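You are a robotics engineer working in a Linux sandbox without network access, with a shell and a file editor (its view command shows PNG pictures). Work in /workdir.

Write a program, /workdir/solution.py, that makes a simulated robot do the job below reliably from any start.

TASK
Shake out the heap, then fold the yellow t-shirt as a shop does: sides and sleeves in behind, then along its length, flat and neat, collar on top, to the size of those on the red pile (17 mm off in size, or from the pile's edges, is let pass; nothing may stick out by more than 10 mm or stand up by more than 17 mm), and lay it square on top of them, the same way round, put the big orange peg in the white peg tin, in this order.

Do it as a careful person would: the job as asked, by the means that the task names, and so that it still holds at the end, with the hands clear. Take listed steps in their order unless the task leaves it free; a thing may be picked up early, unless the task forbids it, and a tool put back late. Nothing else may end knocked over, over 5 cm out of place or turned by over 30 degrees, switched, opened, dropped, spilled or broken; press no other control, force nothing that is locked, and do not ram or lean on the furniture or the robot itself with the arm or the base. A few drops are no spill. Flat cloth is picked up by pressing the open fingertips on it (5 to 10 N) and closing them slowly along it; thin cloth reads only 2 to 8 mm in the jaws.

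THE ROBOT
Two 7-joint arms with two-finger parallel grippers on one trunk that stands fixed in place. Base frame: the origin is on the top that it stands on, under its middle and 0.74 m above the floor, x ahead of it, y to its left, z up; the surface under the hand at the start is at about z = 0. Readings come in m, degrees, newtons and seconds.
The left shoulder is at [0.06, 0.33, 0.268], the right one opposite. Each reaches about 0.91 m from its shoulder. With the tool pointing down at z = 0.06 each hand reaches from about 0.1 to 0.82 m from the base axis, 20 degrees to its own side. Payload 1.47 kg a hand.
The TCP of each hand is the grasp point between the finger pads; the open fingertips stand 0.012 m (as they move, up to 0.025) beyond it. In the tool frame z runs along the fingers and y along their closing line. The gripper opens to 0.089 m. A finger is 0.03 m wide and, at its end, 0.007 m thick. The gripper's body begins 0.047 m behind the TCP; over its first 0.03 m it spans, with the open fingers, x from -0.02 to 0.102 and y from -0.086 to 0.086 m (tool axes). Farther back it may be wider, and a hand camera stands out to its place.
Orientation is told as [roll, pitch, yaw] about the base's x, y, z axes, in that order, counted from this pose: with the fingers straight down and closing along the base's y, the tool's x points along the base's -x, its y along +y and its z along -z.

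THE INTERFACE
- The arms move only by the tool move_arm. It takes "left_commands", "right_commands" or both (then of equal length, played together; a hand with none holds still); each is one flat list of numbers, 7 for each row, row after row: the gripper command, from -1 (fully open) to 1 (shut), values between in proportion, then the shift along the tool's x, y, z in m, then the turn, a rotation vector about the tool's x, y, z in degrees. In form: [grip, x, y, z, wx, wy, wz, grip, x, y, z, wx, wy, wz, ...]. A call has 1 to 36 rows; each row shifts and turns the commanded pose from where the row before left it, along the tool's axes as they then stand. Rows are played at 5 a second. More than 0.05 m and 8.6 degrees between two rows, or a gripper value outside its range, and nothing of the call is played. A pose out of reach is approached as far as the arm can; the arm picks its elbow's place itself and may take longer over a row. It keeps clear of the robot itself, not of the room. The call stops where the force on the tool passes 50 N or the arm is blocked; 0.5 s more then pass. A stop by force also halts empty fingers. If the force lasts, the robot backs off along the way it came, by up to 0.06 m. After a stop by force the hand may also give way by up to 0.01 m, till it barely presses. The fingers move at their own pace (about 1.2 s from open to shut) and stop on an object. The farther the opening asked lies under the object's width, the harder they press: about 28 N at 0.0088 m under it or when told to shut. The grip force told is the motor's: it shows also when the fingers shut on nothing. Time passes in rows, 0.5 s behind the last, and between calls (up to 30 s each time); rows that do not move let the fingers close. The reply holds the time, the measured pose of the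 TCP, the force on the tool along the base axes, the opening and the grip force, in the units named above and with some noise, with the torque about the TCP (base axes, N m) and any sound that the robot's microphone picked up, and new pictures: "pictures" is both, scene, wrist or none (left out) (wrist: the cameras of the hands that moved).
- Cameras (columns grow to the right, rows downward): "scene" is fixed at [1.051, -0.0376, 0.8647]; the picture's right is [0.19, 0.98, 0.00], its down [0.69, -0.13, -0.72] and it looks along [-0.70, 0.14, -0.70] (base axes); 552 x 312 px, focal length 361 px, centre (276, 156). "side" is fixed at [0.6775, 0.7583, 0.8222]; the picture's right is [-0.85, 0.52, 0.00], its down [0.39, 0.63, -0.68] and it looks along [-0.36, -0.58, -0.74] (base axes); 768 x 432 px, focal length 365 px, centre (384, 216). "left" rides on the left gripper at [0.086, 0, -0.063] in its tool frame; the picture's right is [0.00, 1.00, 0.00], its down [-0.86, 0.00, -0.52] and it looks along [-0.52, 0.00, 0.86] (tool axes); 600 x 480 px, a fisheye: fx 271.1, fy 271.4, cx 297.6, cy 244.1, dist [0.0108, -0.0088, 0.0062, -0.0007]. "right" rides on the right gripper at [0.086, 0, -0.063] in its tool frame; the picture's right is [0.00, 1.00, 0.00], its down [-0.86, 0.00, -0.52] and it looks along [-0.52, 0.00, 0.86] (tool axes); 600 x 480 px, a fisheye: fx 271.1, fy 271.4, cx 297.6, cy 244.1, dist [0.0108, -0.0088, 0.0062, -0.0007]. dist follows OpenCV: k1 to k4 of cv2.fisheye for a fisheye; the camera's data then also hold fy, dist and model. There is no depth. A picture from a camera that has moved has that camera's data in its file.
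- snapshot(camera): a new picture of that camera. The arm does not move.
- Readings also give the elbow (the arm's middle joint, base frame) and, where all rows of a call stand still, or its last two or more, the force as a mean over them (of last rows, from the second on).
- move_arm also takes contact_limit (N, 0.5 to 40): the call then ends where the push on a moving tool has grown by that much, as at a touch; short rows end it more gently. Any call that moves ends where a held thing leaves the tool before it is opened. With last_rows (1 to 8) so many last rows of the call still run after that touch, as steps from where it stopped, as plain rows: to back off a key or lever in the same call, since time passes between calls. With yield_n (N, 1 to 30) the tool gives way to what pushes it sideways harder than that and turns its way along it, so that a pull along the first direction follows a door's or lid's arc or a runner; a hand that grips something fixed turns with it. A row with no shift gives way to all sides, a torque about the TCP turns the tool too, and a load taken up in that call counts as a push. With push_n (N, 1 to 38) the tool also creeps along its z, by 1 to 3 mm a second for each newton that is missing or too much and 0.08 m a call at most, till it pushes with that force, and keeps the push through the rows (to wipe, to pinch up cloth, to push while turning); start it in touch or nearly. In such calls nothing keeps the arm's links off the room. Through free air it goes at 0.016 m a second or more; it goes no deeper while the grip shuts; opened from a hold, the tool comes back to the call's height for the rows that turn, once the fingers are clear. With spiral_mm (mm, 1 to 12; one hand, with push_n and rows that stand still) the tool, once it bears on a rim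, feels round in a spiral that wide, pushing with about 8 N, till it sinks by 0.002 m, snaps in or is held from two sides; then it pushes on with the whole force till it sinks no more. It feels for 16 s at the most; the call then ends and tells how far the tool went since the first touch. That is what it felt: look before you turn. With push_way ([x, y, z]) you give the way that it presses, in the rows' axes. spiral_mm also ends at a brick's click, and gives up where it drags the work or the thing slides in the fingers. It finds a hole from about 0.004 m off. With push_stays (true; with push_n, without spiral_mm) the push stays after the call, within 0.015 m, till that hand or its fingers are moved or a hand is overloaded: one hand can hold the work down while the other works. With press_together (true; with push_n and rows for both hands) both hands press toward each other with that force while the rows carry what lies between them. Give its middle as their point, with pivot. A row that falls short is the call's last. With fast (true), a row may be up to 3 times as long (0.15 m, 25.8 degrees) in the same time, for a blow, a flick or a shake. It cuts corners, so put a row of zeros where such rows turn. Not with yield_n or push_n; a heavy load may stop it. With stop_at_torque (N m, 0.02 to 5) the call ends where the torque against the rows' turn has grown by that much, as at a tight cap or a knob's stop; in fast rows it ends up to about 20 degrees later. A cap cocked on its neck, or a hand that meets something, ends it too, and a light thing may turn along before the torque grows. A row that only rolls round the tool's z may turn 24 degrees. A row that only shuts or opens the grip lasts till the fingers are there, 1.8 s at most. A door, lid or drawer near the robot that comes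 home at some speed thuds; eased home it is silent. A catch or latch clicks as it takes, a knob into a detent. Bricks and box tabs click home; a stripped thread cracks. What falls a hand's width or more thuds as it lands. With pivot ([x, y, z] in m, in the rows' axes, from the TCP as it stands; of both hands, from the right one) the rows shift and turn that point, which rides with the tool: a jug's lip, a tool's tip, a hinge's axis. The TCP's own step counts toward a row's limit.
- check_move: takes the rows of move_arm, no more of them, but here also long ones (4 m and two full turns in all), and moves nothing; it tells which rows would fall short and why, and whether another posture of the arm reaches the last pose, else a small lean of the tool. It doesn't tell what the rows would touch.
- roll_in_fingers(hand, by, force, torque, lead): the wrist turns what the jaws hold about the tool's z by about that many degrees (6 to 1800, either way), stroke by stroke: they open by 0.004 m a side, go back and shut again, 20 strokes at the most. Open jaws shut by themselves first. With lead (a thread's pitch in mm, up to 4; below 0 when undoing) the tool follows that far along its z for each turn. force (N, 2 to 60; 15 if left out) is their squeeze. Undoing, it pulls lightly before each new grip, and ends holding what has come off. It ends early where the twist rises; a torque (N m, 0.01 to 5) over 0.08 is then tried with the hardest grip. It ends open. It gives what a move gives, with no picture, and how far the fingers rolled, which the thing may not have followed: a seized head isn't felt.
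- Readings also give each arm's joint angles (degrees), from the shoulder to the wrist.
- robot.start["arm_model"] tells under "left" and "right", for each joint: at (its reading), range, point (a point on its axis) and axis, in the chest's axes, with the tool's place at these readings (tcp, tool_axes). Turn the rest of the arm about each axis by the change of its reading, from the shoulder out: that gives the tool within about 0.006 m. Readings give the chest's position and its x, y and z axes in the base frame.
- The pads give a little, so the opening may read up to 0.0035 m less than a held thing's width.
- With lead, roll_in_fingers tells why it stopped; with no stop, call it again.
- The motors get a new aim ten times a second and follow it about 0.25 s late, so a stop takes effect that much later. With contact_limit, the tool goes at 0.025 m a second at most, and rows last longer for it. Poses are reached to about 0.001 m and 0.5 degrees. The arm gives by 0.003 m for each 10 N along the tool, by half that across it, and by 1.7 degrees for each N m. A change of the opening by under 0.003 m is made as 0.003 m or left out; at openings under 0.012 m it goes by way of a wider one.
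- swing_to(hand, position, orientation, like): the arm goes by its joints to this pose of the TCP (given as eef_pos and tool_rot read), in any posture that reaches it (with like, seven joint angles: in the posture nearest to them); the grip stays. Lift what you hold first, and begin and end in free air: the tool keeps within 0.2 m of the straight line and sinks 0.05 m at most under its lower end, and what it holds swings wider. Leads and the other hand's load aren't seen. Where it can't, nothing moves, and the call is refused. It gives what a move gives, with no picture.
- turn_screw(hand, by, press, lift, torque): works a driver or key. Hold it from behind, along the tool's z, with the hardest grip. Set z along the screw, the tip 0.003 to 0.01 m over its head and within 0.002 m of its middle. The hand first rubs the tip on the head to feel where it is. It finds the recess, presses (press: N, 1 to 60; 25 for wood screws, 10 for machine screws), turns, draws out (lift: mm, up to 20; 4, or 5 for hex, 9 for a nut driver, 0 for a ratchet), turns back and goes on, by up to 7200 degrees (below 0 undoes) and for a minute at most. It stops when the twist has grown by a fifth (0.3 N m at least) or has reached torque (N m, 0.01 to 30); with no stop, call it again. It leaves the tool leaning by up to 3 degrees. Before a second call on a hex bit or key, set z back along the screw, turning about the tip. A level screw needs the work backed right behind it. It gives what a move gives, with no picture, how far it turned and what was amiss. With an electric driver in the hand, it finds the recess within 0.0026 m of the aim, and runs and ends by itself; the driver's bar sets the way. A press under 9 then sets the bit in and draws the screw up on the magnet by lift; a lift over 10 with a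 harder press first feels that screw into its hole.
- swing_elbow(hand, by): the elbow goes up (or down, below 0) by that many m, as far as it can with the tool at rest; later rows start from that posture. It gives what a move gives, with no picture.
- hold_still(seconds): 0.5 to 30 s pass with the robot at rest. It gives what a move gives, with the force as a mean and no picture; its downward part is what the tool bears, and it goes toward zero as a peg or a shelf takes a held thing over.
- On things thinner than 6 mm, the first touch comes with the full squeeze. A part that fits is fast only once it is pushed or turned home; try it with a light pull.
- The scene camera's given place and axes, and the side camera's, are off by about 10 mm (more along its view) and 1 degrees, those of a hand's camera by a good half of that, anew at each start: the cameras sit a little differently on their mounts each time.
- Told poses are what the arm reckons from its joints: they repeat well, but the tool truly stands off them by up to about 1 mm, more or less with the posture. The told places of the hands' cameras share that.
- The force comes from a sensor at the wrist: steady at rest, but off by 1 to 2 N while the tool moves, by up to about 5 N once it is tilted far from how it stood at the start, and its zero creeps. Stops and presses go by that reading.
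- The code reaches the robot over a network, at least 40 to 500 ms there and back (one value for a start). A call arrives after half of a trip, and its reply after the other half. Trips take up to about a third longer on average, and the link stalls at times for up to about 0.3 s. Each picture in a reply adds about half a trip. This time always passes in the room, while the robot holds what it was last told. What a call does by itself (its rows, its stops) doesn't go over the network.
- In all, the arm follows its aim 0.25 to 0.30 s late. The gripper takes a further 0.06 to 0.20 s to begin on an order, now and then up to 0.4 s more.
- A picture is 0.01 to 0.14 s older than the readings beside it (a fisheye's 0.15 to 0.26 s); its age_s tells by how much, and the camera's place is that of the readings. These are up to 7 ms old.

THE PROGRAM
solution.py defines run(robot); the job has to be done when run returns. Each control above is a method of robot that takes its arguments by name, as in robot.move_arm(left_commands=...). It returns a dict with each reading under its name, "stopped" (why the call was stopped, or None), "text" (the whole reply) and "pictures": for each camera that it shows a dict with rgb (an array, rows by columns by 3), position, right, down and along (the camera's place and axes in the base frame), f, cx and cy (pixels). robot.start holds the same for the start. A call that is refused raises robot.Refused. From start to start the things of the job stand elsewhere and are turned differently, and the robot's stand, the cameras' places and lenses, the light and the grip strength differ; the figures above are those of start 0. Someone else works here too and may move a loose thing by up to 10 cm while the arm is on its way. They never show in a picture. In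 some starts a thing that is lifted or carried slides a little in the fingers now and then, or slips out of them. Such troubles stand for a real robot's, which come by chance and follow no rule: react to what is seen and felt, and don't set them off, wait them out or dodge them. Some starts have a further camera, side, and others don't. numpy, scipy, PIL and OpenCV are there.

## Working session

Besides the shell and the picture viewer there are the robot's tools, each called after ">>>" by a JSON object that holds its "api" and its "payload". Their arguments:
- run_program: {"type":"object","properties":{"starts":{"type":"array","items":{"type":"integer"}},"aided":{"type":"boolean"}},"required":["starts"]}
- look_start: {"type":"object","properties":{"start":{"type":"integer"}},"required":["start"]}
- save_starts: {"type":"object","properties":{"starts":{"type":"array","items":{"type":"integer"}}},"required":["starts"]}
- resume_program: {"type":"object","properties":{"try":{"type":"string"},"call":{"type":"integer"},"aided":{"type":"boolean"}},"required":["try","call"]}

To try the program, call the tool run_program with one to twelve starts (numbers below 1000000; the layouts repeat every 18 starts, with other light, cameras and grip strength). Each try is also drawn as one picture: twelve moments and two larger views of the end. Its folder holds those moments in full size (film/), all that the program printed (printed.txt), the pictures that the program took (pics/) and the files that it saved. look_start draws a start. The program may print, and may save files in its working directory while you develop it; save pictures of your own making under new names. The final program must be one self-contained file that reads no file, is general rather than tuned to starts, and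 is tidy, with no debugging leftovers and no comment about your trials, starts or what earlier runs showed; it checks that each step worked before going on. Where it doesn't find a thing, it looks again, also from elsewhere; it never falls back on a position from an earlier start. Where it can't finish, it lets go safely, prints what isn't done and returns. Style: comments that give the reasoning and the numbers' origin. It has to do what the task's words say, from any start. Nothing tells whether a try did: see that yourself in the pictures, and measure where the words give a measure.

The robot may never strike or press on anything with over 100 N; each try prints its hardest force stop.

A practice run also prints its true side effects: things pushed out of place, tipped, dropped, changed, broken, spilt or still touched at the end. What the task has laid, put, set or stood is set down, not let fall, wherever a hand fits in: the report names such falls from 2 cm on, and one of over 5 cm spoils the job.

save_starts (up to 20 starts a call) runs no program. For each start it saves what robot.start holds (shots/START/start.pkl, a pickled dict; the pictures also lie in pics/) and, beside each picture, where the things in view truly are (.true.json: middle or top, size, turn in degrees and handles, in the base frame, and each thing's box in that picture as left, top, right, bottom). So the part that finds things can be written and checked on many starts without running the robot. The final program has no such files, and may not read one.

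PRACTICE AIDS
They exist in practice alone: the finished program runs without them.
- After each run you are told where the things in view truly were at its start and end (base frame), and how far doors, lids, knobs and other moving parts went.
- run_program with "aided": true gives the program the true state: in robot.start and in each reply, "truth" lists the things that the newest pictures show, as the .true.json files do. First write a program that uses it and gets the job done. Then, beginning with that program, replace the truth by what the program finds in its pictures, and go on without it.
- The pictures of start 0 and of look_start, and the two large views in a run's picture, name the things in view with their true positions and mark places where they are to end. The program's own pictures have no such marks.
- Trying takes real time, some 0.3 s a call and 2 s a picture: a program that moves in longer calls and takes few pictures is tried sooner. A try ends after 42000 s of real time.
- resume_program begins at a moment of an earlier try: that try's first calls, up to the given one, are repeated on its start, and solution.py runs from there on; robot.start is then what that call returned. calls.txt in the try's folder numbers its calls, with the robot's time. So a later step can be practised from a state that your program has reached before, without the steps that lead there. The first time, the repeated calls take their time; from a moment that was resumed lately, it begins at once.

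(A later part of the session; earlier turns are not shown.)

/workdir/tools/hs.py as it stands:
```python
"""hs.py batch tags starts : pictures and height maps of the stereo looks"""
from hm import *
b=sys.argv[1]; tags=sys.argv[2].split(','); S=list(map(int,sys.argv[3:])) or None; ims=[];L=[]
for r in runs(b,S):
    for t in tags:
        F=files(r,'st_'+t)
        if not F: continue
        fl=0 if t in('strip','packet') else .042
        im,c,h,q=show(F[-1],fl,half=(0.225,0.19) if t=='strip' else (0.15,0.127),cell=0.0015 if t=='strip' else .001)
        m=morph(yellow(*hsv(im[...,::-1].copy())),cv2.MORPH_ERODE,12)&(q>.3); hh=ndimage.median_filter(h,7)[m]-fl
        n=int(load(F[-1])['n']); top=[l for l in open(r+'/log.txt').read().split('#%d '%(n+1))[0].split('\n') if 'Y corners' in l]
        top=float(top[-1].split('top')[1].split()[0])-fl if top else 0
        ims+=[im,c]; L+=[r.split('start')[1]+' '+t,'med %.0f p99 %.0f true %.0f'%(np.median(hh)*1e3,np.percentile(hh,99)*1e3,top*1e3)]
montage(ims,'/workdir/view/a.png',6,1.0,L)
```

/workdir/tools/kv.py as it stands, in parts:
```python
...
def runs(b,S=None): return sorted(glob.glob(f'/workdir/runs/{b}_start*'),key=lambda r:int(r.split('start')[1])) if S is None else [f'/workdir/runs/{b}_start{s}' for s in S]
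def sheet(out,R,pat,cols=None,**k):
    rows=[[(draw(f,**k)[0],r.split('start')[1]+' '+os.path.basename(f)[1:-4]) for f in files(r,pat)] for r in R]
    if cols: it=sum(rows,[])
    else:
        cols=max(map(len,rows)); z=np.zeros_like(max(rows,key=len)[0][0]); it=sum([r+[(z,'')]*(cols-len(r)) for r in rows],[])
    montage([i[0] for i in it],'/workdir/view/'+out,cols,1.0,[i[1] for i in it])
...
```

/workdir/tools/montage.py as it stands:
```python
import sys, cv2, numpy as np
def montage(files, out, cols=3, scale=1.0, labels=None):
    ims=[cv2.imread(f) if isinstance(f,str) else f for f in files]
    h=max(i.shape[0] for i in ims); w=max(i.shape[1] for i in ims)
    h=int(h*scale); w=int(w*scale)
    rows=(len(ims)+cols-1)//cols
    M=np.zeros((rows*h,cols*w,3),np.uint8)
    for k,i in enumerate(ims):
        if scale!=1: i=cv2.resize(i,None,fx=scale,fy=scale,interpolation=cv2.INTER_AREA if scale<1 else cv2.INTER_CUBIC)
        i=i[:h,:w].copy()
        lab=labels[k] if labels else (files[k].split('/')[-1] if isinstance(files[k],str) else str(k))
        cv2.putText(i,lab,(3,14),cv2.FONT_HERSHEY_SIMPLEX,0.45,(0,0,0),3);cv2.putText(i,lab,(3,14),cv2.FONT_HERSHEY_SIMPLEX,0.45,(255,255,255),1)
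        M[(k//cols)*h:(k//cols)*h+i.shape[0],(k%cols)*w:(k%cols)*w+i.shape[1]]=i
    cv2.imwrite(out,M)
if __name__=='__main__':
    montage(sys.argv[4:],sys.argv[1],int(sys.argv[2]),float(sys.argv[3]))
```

>>> {"api": "run_program", "payload": {"starts": [6,8,11,12,14,15,0,1,3,10,13,17], "aided": true}}

```text
start 6: the program ran to its end; ended at 341 s after 135 calls; force stops 0; side effects: none; picture: runs/022_start6/film.png
truly, at the start (base frame, m): yellow t-shirt middle [0.579, 0.568, 0.032], its own corners (two of the hem, then the upper outer ends) [[0.5, 0.558, 0.001], [0.572, 0.571, 0.001], [0.635, 0.473, 0.001], [0.519, 0.641, 0.001]], the middle of its top edge [0.664, 0.551, 0.005], 21% lying open; big orange peg middle [0.312, -0.164, 0.008], turned -1.0 degrees; white peg tin top [0.39, -0.268, 0.004], turned 177.0 degrees; white peg tin middle [0.39, -0.268, 0.03], turned -93.0 degrees; teal swim shorts middle [0.595, -0.271, 0.031], its own corners (two of the hem, then the upper outer ends) [[0.552, -0.239, 0.001], [0.581, -0.351, 0.001], [0.628, -0.313, 0.004], [0.649, -0.279, 0.001]], the middle of its top edge [0.705, -0.294, 0.02], 24% lying open
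truly, at the end (base frame, m): yellow t-shirt middle [0.344, 0.661, 0.054], its own corners (two of the hem, then the upper outer ends) [[0.435, 0.723, 0.045], [0.408, 0.649, 0.054], [0.386, 0.674, 0.054], [0.375, 0.642, 0.063]], the middle of its top edge [0.457, 0.669, 0.043], 30% lying open; big orange peg middle [0.397, -0.266, 0.012], turned -87.0 degrees; white peg tin top [0.394, -0.269, 0.004], turned 178.0 degrees; white peg tin middle [0.394, -0.269, 0.03], turned -92.0 degrees; teal swim shorts middle [0.595, -0.271, 0.031], its own corners (two of the hem, then the upper outer ends) [[0.552, -0.239, 0.001], [0.581, -0.351, 0.001], [0.628, -0.313, 0.004], [0.649, -0.279, 0.001]], the middle of its top edge [0.705, -0.294, 0.02], 24% lying open; folded red t-shirt middle [0.355, 0.656, 0.031], turned -88.0 degrees; folded red t-shirt middle [0.35, 0.659, 0.01], turned -90.0 degrees
folded 0.187 x 0.227 out 0.002 t 206
laid 0.201 x 0.227 out 0.007 edge 0.014 [-0.005 -0.   ] 1.8 top 0.076
real 4807 calls 135

start 8: the program ran to its end; ended at 366 s after 137 calls; force stops 0; side effects: none; picture: runs/022_start8/film.png
truly, at the start (base frame, m): yellow t-shirt middle [0.582, 0.424, 0.032], its own corners (two of the hem, then the upper outer ends) [[0.502, 0.422, 0.001], [0.575, 0.428, 0.001], [0.627, 0.324, 0.001], [0.529, 0.503, 0.001]], the middle of its top edge [0.664, 0.398, 0.005], 21% lying open; big orange peg middle [0.311, -0.376, 0.008], turned 3.0 degrees; white peg tin top [0.398, -0.558, 0.004], turned -179.0 degrees; folded red t-shirt middle [0.35, 0.328, 0.031], turned -106.0 degrees; folded red t-shirt middle [0.346, 0.335, 0.01], turned -108.0 degrees; white peg tin middle [0.398, -0.558, 0.03], turned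 -89.0 degrees
truly, at the end (base frame, m): yellow t-shirt middle [0.349, 0.327, 0.054], its own corners (two of the hem, then the upper outer ends) [[0.446, 0.343, 0.051], [0.409, 0.293, 0.057], [0.373, 0.282, 0.05], [0.391, 0.277, 0.07]], the middle of its top edge [0.462, 0.312, 0.043], 28% lying open; big orange peg middle [0.398, -0.555, 0.012], turned -90.0 degrees; white peg tin top [0.398, -0.558, 0.004], turned -179.0 degrees; white peg tin middle [0.398, -0.558, 0.03], turned -89.0 degrees; folded red t-shirt middle [0.357, 0.328, 0.031], turned -102.0 degrees; teal swim shorts middle [0.595, -0.521, 0.031], its own corners (two of the hem, then the upper outer ends) [[0.552, -0.489, 0.001], [0.581, -0.601, 0.001], [0.628, -0.563, 0.004], [0.648, -0.529, 0.001]], the middle of its top edge [0.705, -0.544, 0.02], 24% lying open; folded red t-shirt middle [0.354, 0.331, 0.01], turned -103.0 degrees
folded 0.189 x 0.233 out 0.001 t 213
laid 0.188 x 0.238 out 0.007 edge 0.005 [ 0.001 -0.001] -0.2 top 0.076
SETBACK put_peg_away stopped in row 4 (right hand): the held thing left the tool; the commanded pose is now the
real 4875 calls 137

start 11: the program ran to its end; ended at 296 s after 122 calls; force stops 2, the hardest at 61 N; side effects: none; picture: runs/022_start11/film.png
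truly, at the start (base frame, m): yellow t-shirt middle [0.585, 0.316, 0.032], its own corners (two of the hem, then the upper outer ends) [[0.507, 0.331, 0.001], [0.58, 0.321, 0.001], [0.61, 0.209, 0.001], [0.55, 0.404, 0.001]], the middle of its top edge [0.661, 0.274, 0.005], 21% lying open; big orange peg middle [0.297, -0.511, 0.008], turned -9.0 degrees; white peg tin top [0.368, -0.626, 0.004], turned 142.0 degrees; folded red t-shirt middle [0.345, 0.264, 0.031], turned -94.0 degrees; white peg tin middle [0.368, -0.626, 0.03], turned -128.0 degrees; folded red t-shirt middle [0.339, 0.27, 0.01], turned -96.0 degrees
truly, at the end (base frame, m): yellow t-shirt middle [0.348, -0.104, 0.007], its own corners (two of the hem, then the upper outer ends) [[0.571, -0.063, 0.009], [0.566, -0.121, 0.018], [0.247, -0.078, 0.012], [0.258, -0.151, 0.018]], the middle of its top edge [0.156, -0.113, 0.003], 51% lying open; big orange peg middle [0.371, -0.624, 0.012], turned -87.0 degrees; white peg tin top [0.369, -0.626, 0.004], turned 142.0 degrees; white peg tin middle [0.369, -0.626, 0.03], turned -128.0 degrees; folded red t-shirt middle [0.343, 0.268, 0.031], turned -93.0 degrees; folded red t-shirt middle [0.339, 0.271, 0.01], turned -96.0 degrees; teal swim shorts middle [0.595, -0.621, 0.031], its own corners (two of the hem, then the upper outer ends) [[0.552, -0.589, 0.001], [0.581, -0.701, 0.001], [0.628, -0.663, 0.004], [0.648, -0.629, 0.001]], the middle of its top edge [0.705, -0.644, 0.02], 24% lying open
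SETBACK lay_by_ends stopped in row 5 (left hand): the force on the tool passed its limit at 50 N (the readings
SETBACK fold_and_stack stopped in row 5 (left hand): the force on the tool passed its limit at 61 N (the readings
real 4710 calls 122

start 12: the program ran to its end; ended at 346 s after 139 calls; force stops 0; side effects: none; picture: runs/022_start12/film.png
truly, at the start (base frame, m): yellow t-shirt middle [0.559, 0.18, 0.032], its own corners (two of the hem, then the upper outer ends) [[0.48, 0.173, 0.001], [0.552, 0.184, 0.001], [0.612, 0.083, 0.001], [0.501, 0.255, 0.001]], the middle of its top edge [0.643, 0.161, 0.005], 21% lying open; big orange peg middle [0.259, -0.538, 0.008], turned -23.0 degrees; white peg tin top [0.297, -0.671, 0.004], turned -124.0 degrees; white peg tin middle [0.297, -0.671, 0.03], turned -34.0 degrees; orange hand towel middle [0.79, -0.148, 0.573], its own corners [[0.786, 0.001, 0.428], [0.772, -0.292, 0.423], [0.793, -0.296, 0.432], [0.798, 0.001, 0.427]], 5% lying open; folded red t-shirt middle [0.301, 0.196, 0.031], turned -77.0 degrees; folded red t-shirt middle [0.293, 0.2, 0.01], turned -79.0 degrees
truly, at the end (base frame, m): yellow t-shirt middle [0.293, 0.215, 0.055], its own corners (two of the hem, then the upper outer ends) [[0.373, 0.244, 0.061], [0.375, 0.191, 0.057], [0.345, 0.148, 0.051], [0.317, 0.203, 0.053]], the middle of its top edge [0.403, 0.245, 0.043], 28% lying open; big orange peg middle [0.3, -0.674, 0.012], turned -88.0 degrees; white peg tin top [0.299, -0.672, 0.004], turned -124.0 degrees; white peg tin middle [0.299, -0.672, 0.03], turned -34.0 degrees; folded red t-shirt middle [0.306, 0.214, 0.031], turned -78.0 degrees; folded red t-shirt middle [0.293, 0.214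, 0.01], turned -77.0 degrees; teal swim shorts middle [0.545, -0.671, 0.031], its own corners (two of the hem, then the upper outer ends) [[0.502, -0.639, 0.001], [0.531, -0.751, 0.001], [0.578, -0.713, 0.004], [0.598, -0.678, 0.001]], the middle of its top edge [0.655, -0.694, 0.02], 24% lying open
folded 0.181 x 0.224 out 0.005 t 219
laid 0.186 x 0.229 out 0.003 edge 0.008 [-0.007  0.003] 0.4 top 0.073
real 5166 calls 139

start 14: the program ran to its end; ended at 371 s after 144 calls; force stops 0; side effects: none; picture: runs/022_start14/film.png
truly, at the start (base frame, m): yellow t-shirt middle [0.526, 0.562, 0.032], its own corners (two of the hem, then the upper outer ends) [[0.447, 0.559, 0.001], [0.519, 0.566, 0.001], [0.574, 0.463, 0.001], [0.472, 0.64, 0.001]], the middle of its top edge [0.61, 0.538, 0.005], 21% lying open; big orange peg middle [0.201, -0.185, 0.008], turned -3.0 degrees; white peg tin top [0.3, -0.32, 0.004], turned -145.0 degrees; folded red t-shirt middle [0.24, 0.601, 0.031], turned -82.0 degrees; folded red t-shirt middle [0.233, 0.606, 0.01], turned -85.0 degrees; teal swim shorts middle [0.495, -0.32, 0.031], its own corners (two of the hem, then the upper outer ends) [[0.452, -0.289, 0.001], [0.482, -0.401, 0.001], [0.528, -0.362, 0.004], [0.549, -0.328, 0.001]], the middle of its top edge [0.605, -0.344, 0.02], 24% lying open; white peg tin middle [0.3, -0.32, 0.03], turned -55.0 degrees
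truly, at the end (base frame, m): yellow t-shirt middle [0.233, 0.586, 0.053], its own corners (two of the hem, then the upper outer ends) [[0.303, 0.641, 0.06], [0.316, 0.583, 0.052], [0.276, 0.616, 0.056], [0.265, 0.564, 0.055]], the middle of its top edge [0.34, 0.615, 0.043], 29% lying open; big orange peg middle [0.302, -0.319, 0.012], turned -88.0 degrees; white peg tin top [0.301, -0.32, 0.004], turned -145.0 degrees; white peg tin middle [0.301, -0.32, 0.03], turned -55.0 degrees; teal swim shorts middle [0.495, -0.32, 0.031], its own corners (two of the hem, then the upper outer ends) [[0.452, -0.289, 0.001], [0.482, -0.401, 0.001], [0.528, -0.362, 0.004], [0.549, -0.328, 0.001]], the middle of its top edge [0.605, -0.344, 0.02], 24% lying open; folded red t-shirt middle [0.24, 0.591, 0.031], turned -79.0 degrees; folded red t-shirt middle [0.236, 0.594, 0.01], turned -79.0 degrees
folded 0.182 x 0.226 out 0.004 t 208
laid 0.194 x 0.229 out 0.006 edge 0.008 [ 0.003 -0.001] 0.6 top 0.072
real 5091 calls 144

start 15: the program ran to its end; ended at 306 s after 125 calls; force stops 0; side effects: none; picture: runs/022_start15/film.png
truly, at the start (base frame, m): yellow t-shirt middle [0.616, 0.438, 0.032], its own corners (two of the hem, then the upper outer ends) [[0.537, 0.434, 0.001], [0.609, 0.442, 0.001], [0.665, 0.339, 0.001], [0.561, 0.515, 0.001]], the middle of its top edge [0.7, 0.415, 0.005], 21% lying open; big orange peg middle [0.292, -0.411, 0.008], turned -15.0 degrees; white peg tin top [0.344, -0.507, 0.004], turned -157.0 degrees; folded red t-shirt middle [0.294, 0.375, 0.031], turned -84.0 degrees; folded red t-shirt middle [0.287, 0.38, 0.01], turned -86.0 degrees
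truly, at the end (base frame, m): yellow t-shirt middle [0.288, 0.375, 0.055], its own corners (two of the hem, then the upper outer ends) [[0.344, 0.408, 0.061], [0.348, 0.358, 0.063], [0.31, 0.328, 0.063], [0.34, 0.372, 0.058]], the middle of its top edge [0.398, 0.395, 0.043], 29% lying open; big orange peg middle [0.35, -0.502, 0.012], turned -88.0 degrees; white peg tin top [0.347, -0.507, 0.004], turned -158.0 degrees; white peg tin middle [0.347, -0.507, 0.03], turned -68.0 degrees; folded red t-shirt middle [0.298, 0.375, 0.031], turned -79.0 degrees; folded red t-shirt middle [0.291, 0.377, 0.01], turned -81.0 degrees; teal swim shorts middle [0.595, -0.521, 0.031], its own corners (two of the hem, then the upper outer ends) [[0.552, -0.489, 0.001], [0.581, -0.601, 0.001], [0.628, -0.563, 0.004], [0.648, -0.529, 0.001]], the middle of its top edge [0.705, -0.544, 0.02], 24% lying open
folded 0.180 x 0.225 out 0.003 t 193
laid 0.193 x 0.229 out 0.005 edge 0.009 [-0.001  0.001] 3.1 top 0.079
real 4699 calls 125

start 0: the program ran to its end; ended at 339 s after 123 calls; force stops 0; side effects: none; picture: runs/022_start0/film.png
truly, at the start (base frame, m): yellow t-shirt middle [0.572, 0.541, 0.032], its own corners (two of the hem, then the upper outer ends) [[0.494, 0.527, 0.001], [0.565, 0.544, 0.001], [0.633, 0.45, 0.001], [0.508, 0.611, 0.001]], the middle of its top edge [0.658, 0.529, 0.005], 20% lying open; big orange peg middle [0.241, -0.28, 0.008], turned 5.0 degrees; white peg tin top [0.376, -0.403, 0.004], turned 172.0 degrees; folded red t-shirt middle [0.24, 0.526, 0.031], turned -110.0 degrees; folded red t-shirt middle [0.236, 0.533, 0.01], turned -112.0 degrees; teal swim shorts middle [0.545, -0.371, 0.031], its own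 corners (two of the hem, then the upper outer ends) [[0.502, -0.339, 0.001], [0.531, -0.451, 0.001], [0.578, -0.413, 0.004], [0.599, -0.378, 0.001]], the middle of its top edge [0.655, -0.394, 0.02], 24% lying open; white peg tin middle [0.376, -0.403, 0.03], turned -98.0 degrees
truly, at the end (base frame, m): yellow t-shirt middle [0.348, -0.008, 0.007], its own corners (two of the hem, then the upper outer ends) [[0.563, 0.136, 0.004], [0.529, -0.177, 0.003], [0.292, -0.225, 0.014], [0.274, 0.231, 0.014]], the middle of its top edge [0.33, -0.016, 0.006], 70% lying open; big orange peg middle [0.376, -0.398, 0.012], turned -87.0 degrees; white peg tin top [0.376, -0.402, 0.004], turned 172.0 degrees; white peg tin middle [0.376, -0.402, 0.03], turned -98.0 degrees; teal swim shorts middle [0.545, -0.371, 0.031], its own corners (two of the hem, then the upper outer ends) [[0.502, -0.339, 0.001], [0.531, -0.451, 0.001], [0.578, -0.413, 0.004], [0.599, -0.378, 0.001]], the middle of its top edge [0.655, -0.394, 0.02], 24% lying open; folded red t-shirt middle [0.24, 0.526, 0.031], turned -110.0 degrees; folded red t-shirt middle [0.236, 0.533, 0.01], turned -112.0 degrees
SETBACK fold_and_stack the shirt would not lie flat
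real 5858 calls 123

start 1: the program ran to its end; ended at 370 s after 126 calls; force stops 0; side effects: none; picture: runs/022_start1/film.png
truly, at the start (base frame, m): yellow t-shirt middle [0.58, 0.581, 0.032], its own corners (two of the hem, then the upper outer ends) [[0.502, 0.573, 0.001], [0.574, 0.585, 0.001], [0.635, 0.486, 0.001], [0.521, 0.655, 0.001]], the middle of its top edge [0.665, 0.563, 0.005], 20% lying open; big orange peg middle [0.297, -0.254, 0.008], turned -26.0 degrees; white peg tin top [0.372, -0.382, 0.004], turned -163.0 degrees; folded red t-shirt middle [0.329, 0.521, 0.031], turned -66.0 degrees; white peg tin middle [0.372, -0.382, 0.03], turned -73.0 degrees; folded red t-shirt middle [0.321, 0.523, 0.01], turned -68.0 degrees
truly, at the end (base frame, m): yellow t-shirt middle [0.304, 0.509, 0.055], its own corners (two of the hem, then the upper outer ends) [[0.342, 0.564, 0.064], [0.382, 0.524, 0.051], [0.348, 0.462, 0.056], [0.331, 0.515, 0.062]], the middle of its top edge [0.404, 0.561, 0.043], 29% lying open; big orange peg middle [0.373, -0.379, 0.012], turned -90.0 degrees; white peg tin top [0.372, -0.382, 0.004], turned -163.0 degrees; white peg tin middle [0.372, -0.382, 0.03], turned -73.0 degrees; teal swim shorts middle [0.595, -0.37, 0.031], its own corners (two of the hem, then the upper outer ends) [[0.552, -0.339, 0.001], [0.582, -0.451, 0.001], [0.628, -0.412, 0.004], [0.649, -0.378, 0.001]], the middle of its top edge [0.705, -0.394, 0.02], 24% lying open; folded red t-shirt middle [0.315, 0.515, 0.031], turned -62.0 degrees; folded red t-shirt middle [0.302, 0.513, 0.01], turned -63.0 degrees
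folded 0.182 x 0.230 out 0.002 t 230
laid 0.186 x 0.231 out 0.005 edge 0.005 [-0.001  0.001] 0.8 top 0.077
real 5086 calls 126

start 3: the program ran to its end; ended at 349 s after 139 calls; force stops 0; side effects: none; picture: runs/022_start3/film.png
truly, at the start (base frame, m): yellow t-shirt middle [0.621, 0.594, 0.032], its own corners (two of the hem, then the upper outer ends) [[0.541, 0.592, 0.001], [0.614, 0.598, 0.001], [0.667, 0.494, 0.001], [0.568, 0.673, 0.001]], the middle of its top edge [0.704, 0.568, 0.005], 21% lying open; big orange peg middle [0.297, -0.214, 0.008], turned 7.0 degrees; white peg tin top [0.399, -0.333, 0.004], turned -173.0 degrees; folded red t-shirt middle [0.335, 0.575, 0.031], turned -90.0 degrees; folded red t-shirt middle [0.329, 0.58, 0.01], turned -93.0 degrees; white peg tin middle [0.399, -0.333, 0.03], turned -83.0 degrees; teal swim shorts middle [0.595, -0.321, 0.031], its own corners (two of the hem, then the upper outer ends) [[0.552, -0.289, 0.001], [0.581, -0.401, 0.001], [0.628, -0.363, 0.004], [0.649, -0.329, 0.001]], the middle of its top edge [0.705, -0.344, 0.02], 24% lying open
truly, at the end (base frame, m): yellow t-shirt middle [0.334, 0.574, 0.056], its own corners (two of the hem, then the upper outer ends) [[0.42, 0.62, 0.048], [0.396, 0.556, 0.053], [0.366, 0.527, 0.06], [0.338, 0.609, 0.059]], the middle of its top edge [0.446, 0.576, 0.043], 28% lying open; big orange peg middle [0.399, -0.33, 0.012], turned -88.0 degrees; white peg tin top [0.399, -0.333, 0.004], turned -173.0 degrees; white peg tin middle [0.399, -0.333, 0.03], turned -83.0 degrees; teal swim shorts middle [0.595, -0.321, 0.031], its own corners (two of the hem, then the upper outer ends) [[0.552, -0.289, 0.001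], [0.581, -0.401, 0.001], [0.628, -0.363, 0.004], [0.649, -0.329, 0.001]], the middle of its top edge [0.705, -0.344, 0.02], 24% lying open; folded red t-shirt middle [0.343, 0.575, 0.031], turned -88.0 degrees; folded red t-shirt middle [0.337, 0.579, 0.01], turned -88.0 degrees
folded 0.182 x 0.226 out 0.002 t 203
laid 0.186 x 0.234 out 0.003 edge 0.004 [ 0.001 -0.001] 0.4 top 0.077
real 4793 calls 139

start 10: the program ran to its end; ended at 408 s after 150 calls; force stops 0; side effects: none; picture: runs/022_start10/film.png
truly, at the start (base frame, m): yellow t-shirt middle [0.442, 0.661, 0.032], its own corners (two of the hem, then the upper outer ends) [[0.364, 0.646, 0.001], [0.435, 0.663, 0.001], [0.503, 0.569, 0.001], [0.378, 0.73, 0.001]], the middle of its top edge [0.528, 0.649, 0.005], 20% lying open; big orange peg middle [0.155, -0.18, 0.008], turned -3.0 degrees; white peg tin top [0.266, -0.276, 0.004], turned 161.0 degrees; folded red t-shirt middle [0.167, 0.646, 0.031], turned -90.0 degrees; folded red t-shirt middle [0.161, 0.651, 0.01], turned -92.0 degrees; teal swim shorts middle [0.445, -0.27, 0.031], its own corners (two of the hem, then the upper outer ends) [[0.402, -0.239, 0.001], [0.432, -0.351, 0.001], [0.478, -0.312, 0.004], [0.499, -0.278, 0.001]], the middle of its top edge [0.555, -0.294, 0.02], 24% lying open; white peg tin middle [0.266, -0.276, 0.03], turned -109.0 degrees; orange hand towel middle [0.69, 0.253, 0.573], its own corners [[0.686, 0.402, 0.428], [0.672, 0.108, 0.423], [0.693, 0.104, 0.432], [0.698, 0.401, 0.427]], 5% lying open
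truly, at the end (base frame, m): yellow t-shirt middle [0.156, 0.633, 0.055], its own corners (two of the hem, then the upper outer ends) [[0.239, 0.671, 0.054], [0.225, 0.621, 0.063], [0.175, 0.607, 0.059], [0.183, 0.654, 0.054]], the middle of its top edge [0.269, 0.636, 0.043], 29% lying open; big orange peg middle [0.27, -0.272, 0.012], turned -88.0 degrees; white peg tin top [0.269, -0.276, 0.004], turned 161.0 degrees; white peg tin middle [0.269, -0.276, 0.03], turned -109.0 degrees; teal swim shorts middle [0.445, -0.27, 0.031], its own corners (two of the hem, then the upper outer ends) [[0.402, -0.239, 0.001], [0.432, -0.351, 0.001], [0.478, -0.312, 0.004], [0.499, -0.278, 0.001]], the middle of its top edge [0.555, -0.294, 0.02], 24% lying open; folded red t-shirt middle [0.167, 0.636, 0.031], turned -87.0 degrees; folded red t-shirt middle [0.163, 0.641, 0.01], turned -87.0 degrees
folded 0.184 x 0.222 out 0.004 t 222
laid 0.192 x 0.236 out 0.006 edge 0.009 [-0.002  0.   ] 3.0 top 0.078
real 5222 calls 150

start 13: the program ran to its end; ended at 408 s after 156 calls; force stops 0; side effects: none; picture: runs/022_start13/film.png
truly, at the start (base frame, m): yellow t-shirt middle [0.541, 0.174, 0.032], its own corners (two of the hem, then the upper outer ends) [[0.462, 0.185, 0.001], [0.535, 0.179, 0.001], [0.57, 0.068, 0.001], [0.502, 0.26, 0.001]], the middle of its top edge [0.619, 0.136, 0.005], 21% lying open; big orange peg middle [0.248, -0.556, 0.008], turned 19.0 degrees; white peg tin top [0.294, -0.683, 0.004], turned -70.0 degrees; white peg tin middle [0.294, -0.683, 0.03], turned 20.0 degrees; folded red t-shirt middle [0.291, 0.216, 0.031], turned -102.0 degrees; folded red t-shirt middle [0.286, 0.222, 0.01], turned -105.0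 degrees
truly, at the end (base frame, m): yellow t-shirt middle [0.276, 0.235, 0.055], its own corners (two of the hem, then the upper outer ends) [[0.36, 0.234, 0.061], [0.337, 0.187, 0.051], [0.294, 0.175, 0.051], [0.339, 0.208, 0.062]], the middle of its top edge [0.387, 0.222, 0.043], 29% lying open; big orange peg middle [0.294, -0.681, 0.012], turned -92.0 degrees; white peg tin top [0.294, -0.683, 0.004], turned -70.0 degrees; white peg tin middle [0.294, -0.683, 0.03], turned 20.0 degrees; folded red t-shirt middle [0.287, 0.228, 0.031], turned -100.0 degrees; folded red t-shirt middle [0.287, 0.23, 0.01], turned -101.0 degrees; teal swim shorts middle [0.545, -0.671, 0.031], its own corners (two of the hem, then the upper outer ends) [[0.502, -0.639, 0.001], [0.531, -0.751, 0.001], [0.578, -0.713, 0.004], [0.598, -0.678, 0.001]], the middle of its top edge [0.655, -0.694, 0.02], 24% lying open
folded 0.186 x 0.228 out 0.004 t 232
laid 0.192 x 0.230 out 0.004 edge 0.014 [-0.008  0.004] -2.9 top 0.078
real 5345 calls 156

start 17: the program ran to its end; ended at 511 s after 251 calls; force stops 0; side effects: ws tee pile was pushed out of place; picture: runs/022_start17/film.png
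truly, at the start (base frame, m): yellow t-shirt middle [0.557, 0.663, 0.032], its own corners (two of the hem, then the upper outer ends) [[0.479, 0.651, 0.001], [0.55, 0.666, 0.001], [0.616, 0.57, 0.001], [0.495, 0.734, 0.001]], the middle of its top edge [0.643, 0.649, 0.005], 20% lying open; big orange peg middle [0.257, -0.135, 0.008], turned -9.0 degrees; white peg tin top [0.315, -0.302, 0.004], turned -172.0 degrees; folded red t-shirt middle [0.289, 0.621, 0.031], turned -61.0 degrees; folded red t-shirt middle [0.281, 0.623, 0.01], turned -64.0 degrees; teal swim shorts middle [0.545, -0.271, 0.031], its own corners (two of the hem, then the upper outer ends) [[0.502, -0.239, 0.001], [0.531, -0.351, 0.001], [0.578, -0.313, 0.004], [0.599, -0.278, 0.001]], the middle of its top edge [0.655, -0.294, 0.02], 24% lying open
truly, at the end (base frame, m): yellow t-shirt middle [0.382, 0.374, 0.055], its own corners (two of the hem, then the upper outer ends) [[0.444, 0.41, 0.048], [0.437, 0.377, 0.054], [0.421, 0.378, 0.058], [0.39, 0.385, 0.057]], the middle of its top edge [0.476, 0.371, 0.006], 28% lying open; big orange peg middle [0.318, -0.299, 0.012], turned -89.0 degrees; white peg tin top [0.316, -0.302, 0.004], turned -172.0 degrees; white peg tin middle [0.316, -0.302, 0.03], turned -82.0 degrees; folded red t-shirt middle [0.354, 0.371, 0.031], turned -90.0 degrees; folded red t-shirt middle [0.348, 0.369, 0.01], turned -93.0 degrees; teal swim shorts middle [0.545, -0.271, 0.031], its own corners (two of the hem, then the upper outer ends) [[0.502, -0.239, 0.001], [0.531, -0.351, 0.001], [0.578, -0.313, 0.004], [0.599, -0.278, 0.001]], the middle of its top edge [0.655, -0.294, 0.02], 24% lying open
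folded 0.187 x 0.227 out 0.002 t 197
SETBACK w a hand fell short of its place
SETBACK <lambda> the left hand holds nothing
SETBACK <lambda> the left hand holds nothing
SETBACK fold_and_stack a hand fell short of its place
SETBACK return_pile the pile is not in sight
SETBACK return_pile the pile is not in sight
SETBACK return_pile the pile is not in sight
real 5662 calls 251
```

```bash
cd /workdir && cd tools && python3 hs.py 022 stack 6 8 12 14 15 1 3 10 13 && cp ../view/a.png ../view/b.png && python3 -c "
from kv import *
sheet('a.png',runs('022',[0,11,17]),'spread|find_flat',cols=6)
"; cd ..; grep -n -B30 -A3 "SAY SETBACK" runs/022_start11/log.txt | cut -c1-260 | head -120
```

```text
78-#21 move_ spread/shake t=52.4 (+1.4) real 41 
79-      l [ 0.424 -0.016  0.532] yaw 0 lean [10. -9.] F [0.3, 0.7, -1.1] o 0.0036 q [32, 9, 15, 53, -3, 104, 46]
80-#22 move_ spread/shake t=53.9 (+1.5) real 42 
81-      l [ 0.423 -0.016  0.532] yaw 0 lean [ 11. -10.] F [0.7, 0.3, -0.4] o 0.0036 q [31, 7, 15, 57, -2, 102, 45]
82-#23 move_ spread/shake t=55.4 (+1.5) real 42 
83-      l [ 0.423 -0.016  0.532] yaw 0 lean [ 10. -10.] F [0.6, 0.1, -0.3] o 0.0036 q [31, 8, 15, 56, -3, 102, 45]
84-#24 move_ spread/shake t=57.5 (+2.1) real 48 
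85-      l [0.41  0.085 0.454] yaw 0 lean [0. 0.] F [-0.1, 0.4, -0.3] o 0.0036 q [24, -3, 11, 78, 0, 104, 35]
86-#25 move_ spread/shake t=60.0 (+2.5) real 78 
87-      l [ 0.405 -0.081  0.26 ] yaw 0 lean [0. 0.] F [0.5, 0.5, -0.3] o 0.0036 q [33, 12, 20, 94, -4, 75, 53]
88-#26 move_ spread/shake t=62.6 (+2.6) real 93 
89-      l [ 0.394 -0.273  0.05 ] yaw 0 lean [0. 0.] F [0.4, 0.6, -0.5] o 0.0036 q [53, 56, 15, 60, -14, 66, 67]
90-#27 move_ spread/shake t=65.6 (+3.0) real 72 
91-      l [ 0.392 -0.335  0.086] yaw 0 lean [ 3. -7.] F [-0.1, 0.7, 0.3] o 0.0296 q [58, 61, 14, 45, -13, 67, 68]
92-#28 move_ search/views_of t=69.6 (+4.0) real 13 
93-      l [0.399 0.014 0.263] yaw 90 lean [0. 0.] F [0.2, 0.9, -0.5] o 0.0889 q [42, -3, 1, 110, 0, 73, 133]
94-      r [ 0.399 -0.207  0.26 ] yaw -90 lean [-0. -0.] F [0.3, -0.1, 0.0] o 0.0889 q [8, -23, 10, 130, 4, 74, 106]
95-      Y corners [[0.415, -0.315, 0.002], [0.479, 0.082, 0.003], [0.368, 0.171, 0.015], [0.369, -0.305, 0.014]] own [[0.368, 0.171, 0.015], [0.332, 0.006, 0.015], [0.396, -0.313, 0.009], [0.431, 0.021, 0.001]] neck [0.285, -0.092, 0.002] top 0.046 open 0.43
96-      R [0.345, 0.264, 0.031] -94.0
97-      R [0.339, 0.27, 0.01] -96.0
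98-   KEEP 3 ['spread'] (array([ 0.382, -0.072]), np.float64(0.0611))
99-#29 move_ lay_by_ends/take t=72.5 (+2.9) real 7 
100-      l [0.374 0.128 0.103] yaw 33 lean [-0. -0.] F [-0.1, 0.4, 0.0] o 0.0416 q [40, -10, -7, 145, -2, 44, 67]
101-      r [ 0.401 -0.287  0.102] yaw 2 lean [-0.  0.] F [-0.1, 0.0, 0.0] o 0.0424 q [19, -16, -12, 151, -4, 45, 8]
102-#30 move_ lay_by_ends/take t=74.1 (+1.6) real 15 stopped in row 5 (left hand): the force on the tool passed its limit at 50 N (the readings are from after the stop); the commanded pose is now the measured one
103-      l [0.369 0.159 0.041] yaw 17 lean [-0.  0.] F [0.0, 0.8, 0.4] o 0.0416 q [39, -4, -10, 152, -1, 32, 47]
104-      r [ 0.397 -0.31   0.037] yaw 27 lean [-1. -0.] F [-2.3, 0.0, -2.5] o 0.0424 q [21, -6, -18, 155, -4, 31, -21]
105-      > stops so far: 1, the hardest at 50 N
106-      > stopped in row 5 (left hand): the force on the tool passed its limit at 50 N (the readings are from after the stop); the commanded pose is now the measured one
107-Shaking again, since stopped in row 5 (left hand): the force on the tool passed its limit at 50 N (the readings are from after the stop); the commanded pose is now the measured one.
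108:SAY SETBACK lay_by_ends stopped in row 5 (left hand): the force on the tool passed its limit at 50 N (the readings
109-Traceback (most recent call last):
110-  File "solution.py", line 1011, in spread
111-    self.lay_by_ends(outline, 75, -90)
--
388-      > stops so far: 1, the hardest at 50 N
389-#95 move_ search/views_of t=241.3 (+4.0) real 14 
390-      l [ 0.373 -0.04   0.26 ] yaw 90 lean [ 0. -0.] F [0.4, 0.0, -1.1] o 0.0889 q [-19, 3, 70, 106, -3, 72, 142]
391-      r [ 0.371 -0.259  0.259] yaw -90 lean [-0.  0.] F [0.3, 0.0, -0.2] o 0.0889 q [-2, -32, 12, 136, 6, 75, 97]
392-      > stops so far: 1, the hardest at 50 N
393-      Y corners [[0.177, -0.202, 0.011], [0.588, -0.189, 0.004], [0.595, -0.02, 0.006], [0.171, -0.025, 0.007]] own [[0.591, -0.076, 0.009], [0.584, -0.133, 0.018], [0.266, -0.079, 0.013], [0.272, -0.153, 0.018]] neck [0.168, -0.105, 0.003] top 0.034 open 
394-      R [0.343, 0.268, 0.031] -93.0
395-      R [0.339, 0.271, 0.01] -96.0
396-   KEEP 12 ['fold_side'] (array([ 0.377, -0.109]), np.float64(0.0733))
397-#96 move_ stereo/alone t=242.8 (+1.5) real 4 
398-      r [ 0.361 -0.427  0.261] yaw -90 lean [0. 0.] F [0.3, -0.1, -0.2] o 0.0889 q [-9, -32, -7, 137, -4, 76, 76]
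399-      > stops so far: 1, the hardest at 50 N
400-#97 move_ <lambda>/stereo t=244.5 (+1.7) real 6 
401-      l [ 0.329 -0.15   0.211] yaw 90 lean [-0. 25.] F [1.1, -0.4, -2.6] o 0.0889 q [44, 49, 47, 53, -38, 113, 169]
402-      > stops so far: 1, the hardest at 50 N
403-      Y corners [[0.177, -0.202, 0.011], [0.588, -0.189, 0.004], [0.595, -0.02, 0.006], [0.171, -0.025, 0.007]] own [[0.591, -0.076, 0.009], [0.584, -0.133, 0.018], [0.266, -0.079, 0.013], [0.272, -0.153, 0.018]] neck [0.168, -0.105, 0.003] top 0.034 open 
404-#98 move_ <lambda>/stereo t=245.9 (+1.4) real 5 
405-      l [ 0.389 -0.151  0.21 ] yaw 90 lean [ 3. 20.] F [0.7, -0.3, -2.1] o 0.0889 q [40, 48, 45, 54, -41, 107, 164]
406-      > stops so far: 1, the hardest at 50 N
407-      Y corners [[0.177, -0.202, 0.011], [0.588, -0.189, 0.004], [0.595, -0.02, 0.006], [0.171, -0.025, 0.007]] own [[0.591, -0.076, 0.009], [0.584, -0.133, 0.018], [0.266, -0.079, 0.013], [0.272, -0.153, 0.018]] neck [0.168, -0.105, 0.003] top 0.034 open 
408-#99 move_ fold_length/take t=249.4 (+3.5) real 14 
409-      l [ 0.173 -0.041  0.023] yaw 85 lean [  3. -15.] F [-1.2, 0.1, -0.4] o 0.0447 q [0, 1, 74, 160, 3, 5, 155]
410-      r [ 0.185 -0.192  0.023] yaw -88 lean [  4. -15.] F [0.1, 0.3, -0.5] o 0.0452 q [29, -32, 40, 175, 14, 44, 139]
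411-      > stops so far: 1, the hardest at 50 N
412-#100 move_ fold_length/take t=251.3 (+1.9) real 51 stopped in row 5 (left hand): the force on the tool passed its limit at 61 N (the readings are from after the stop); the commanded pose is now the measured one
413-      l [ 0.169 -0.045  0.007] yaw 84 lean [  3. -14.] F [0.3, -0.6, 7.4] o 0.0104 q [38, 6, 31, 158, -20, 3, 173]
414-      r [ 0.19  -0.19   0.007] yaw -88 lean [  4. -15.] F [1.1, 0.5, 3.8] o 0.0156 q [33, -24, 32, 176, 3, 36, 147]
415-      > stops so far: 2, the hardest at 61 N
416-      > stopped in row 5 (left hand): the force on the tool passed its limit at 61 N (the readings are from after the stop); the commanded pose is now the measured one
417-Giving up, since stopped in row 5 (left hand): the force on the tool passed its limit at 61 N (the readings are from after the stop); the commanded pose is now the measured one.
418:SAY SETBACK fold_and_stack stopped in row 5 (left hand): the force on the tool passed its limit at 61 N (the readings
419-Traceback (most recent call last):
420-  File "solution.py", line 753, in attempt
421-    step()
```

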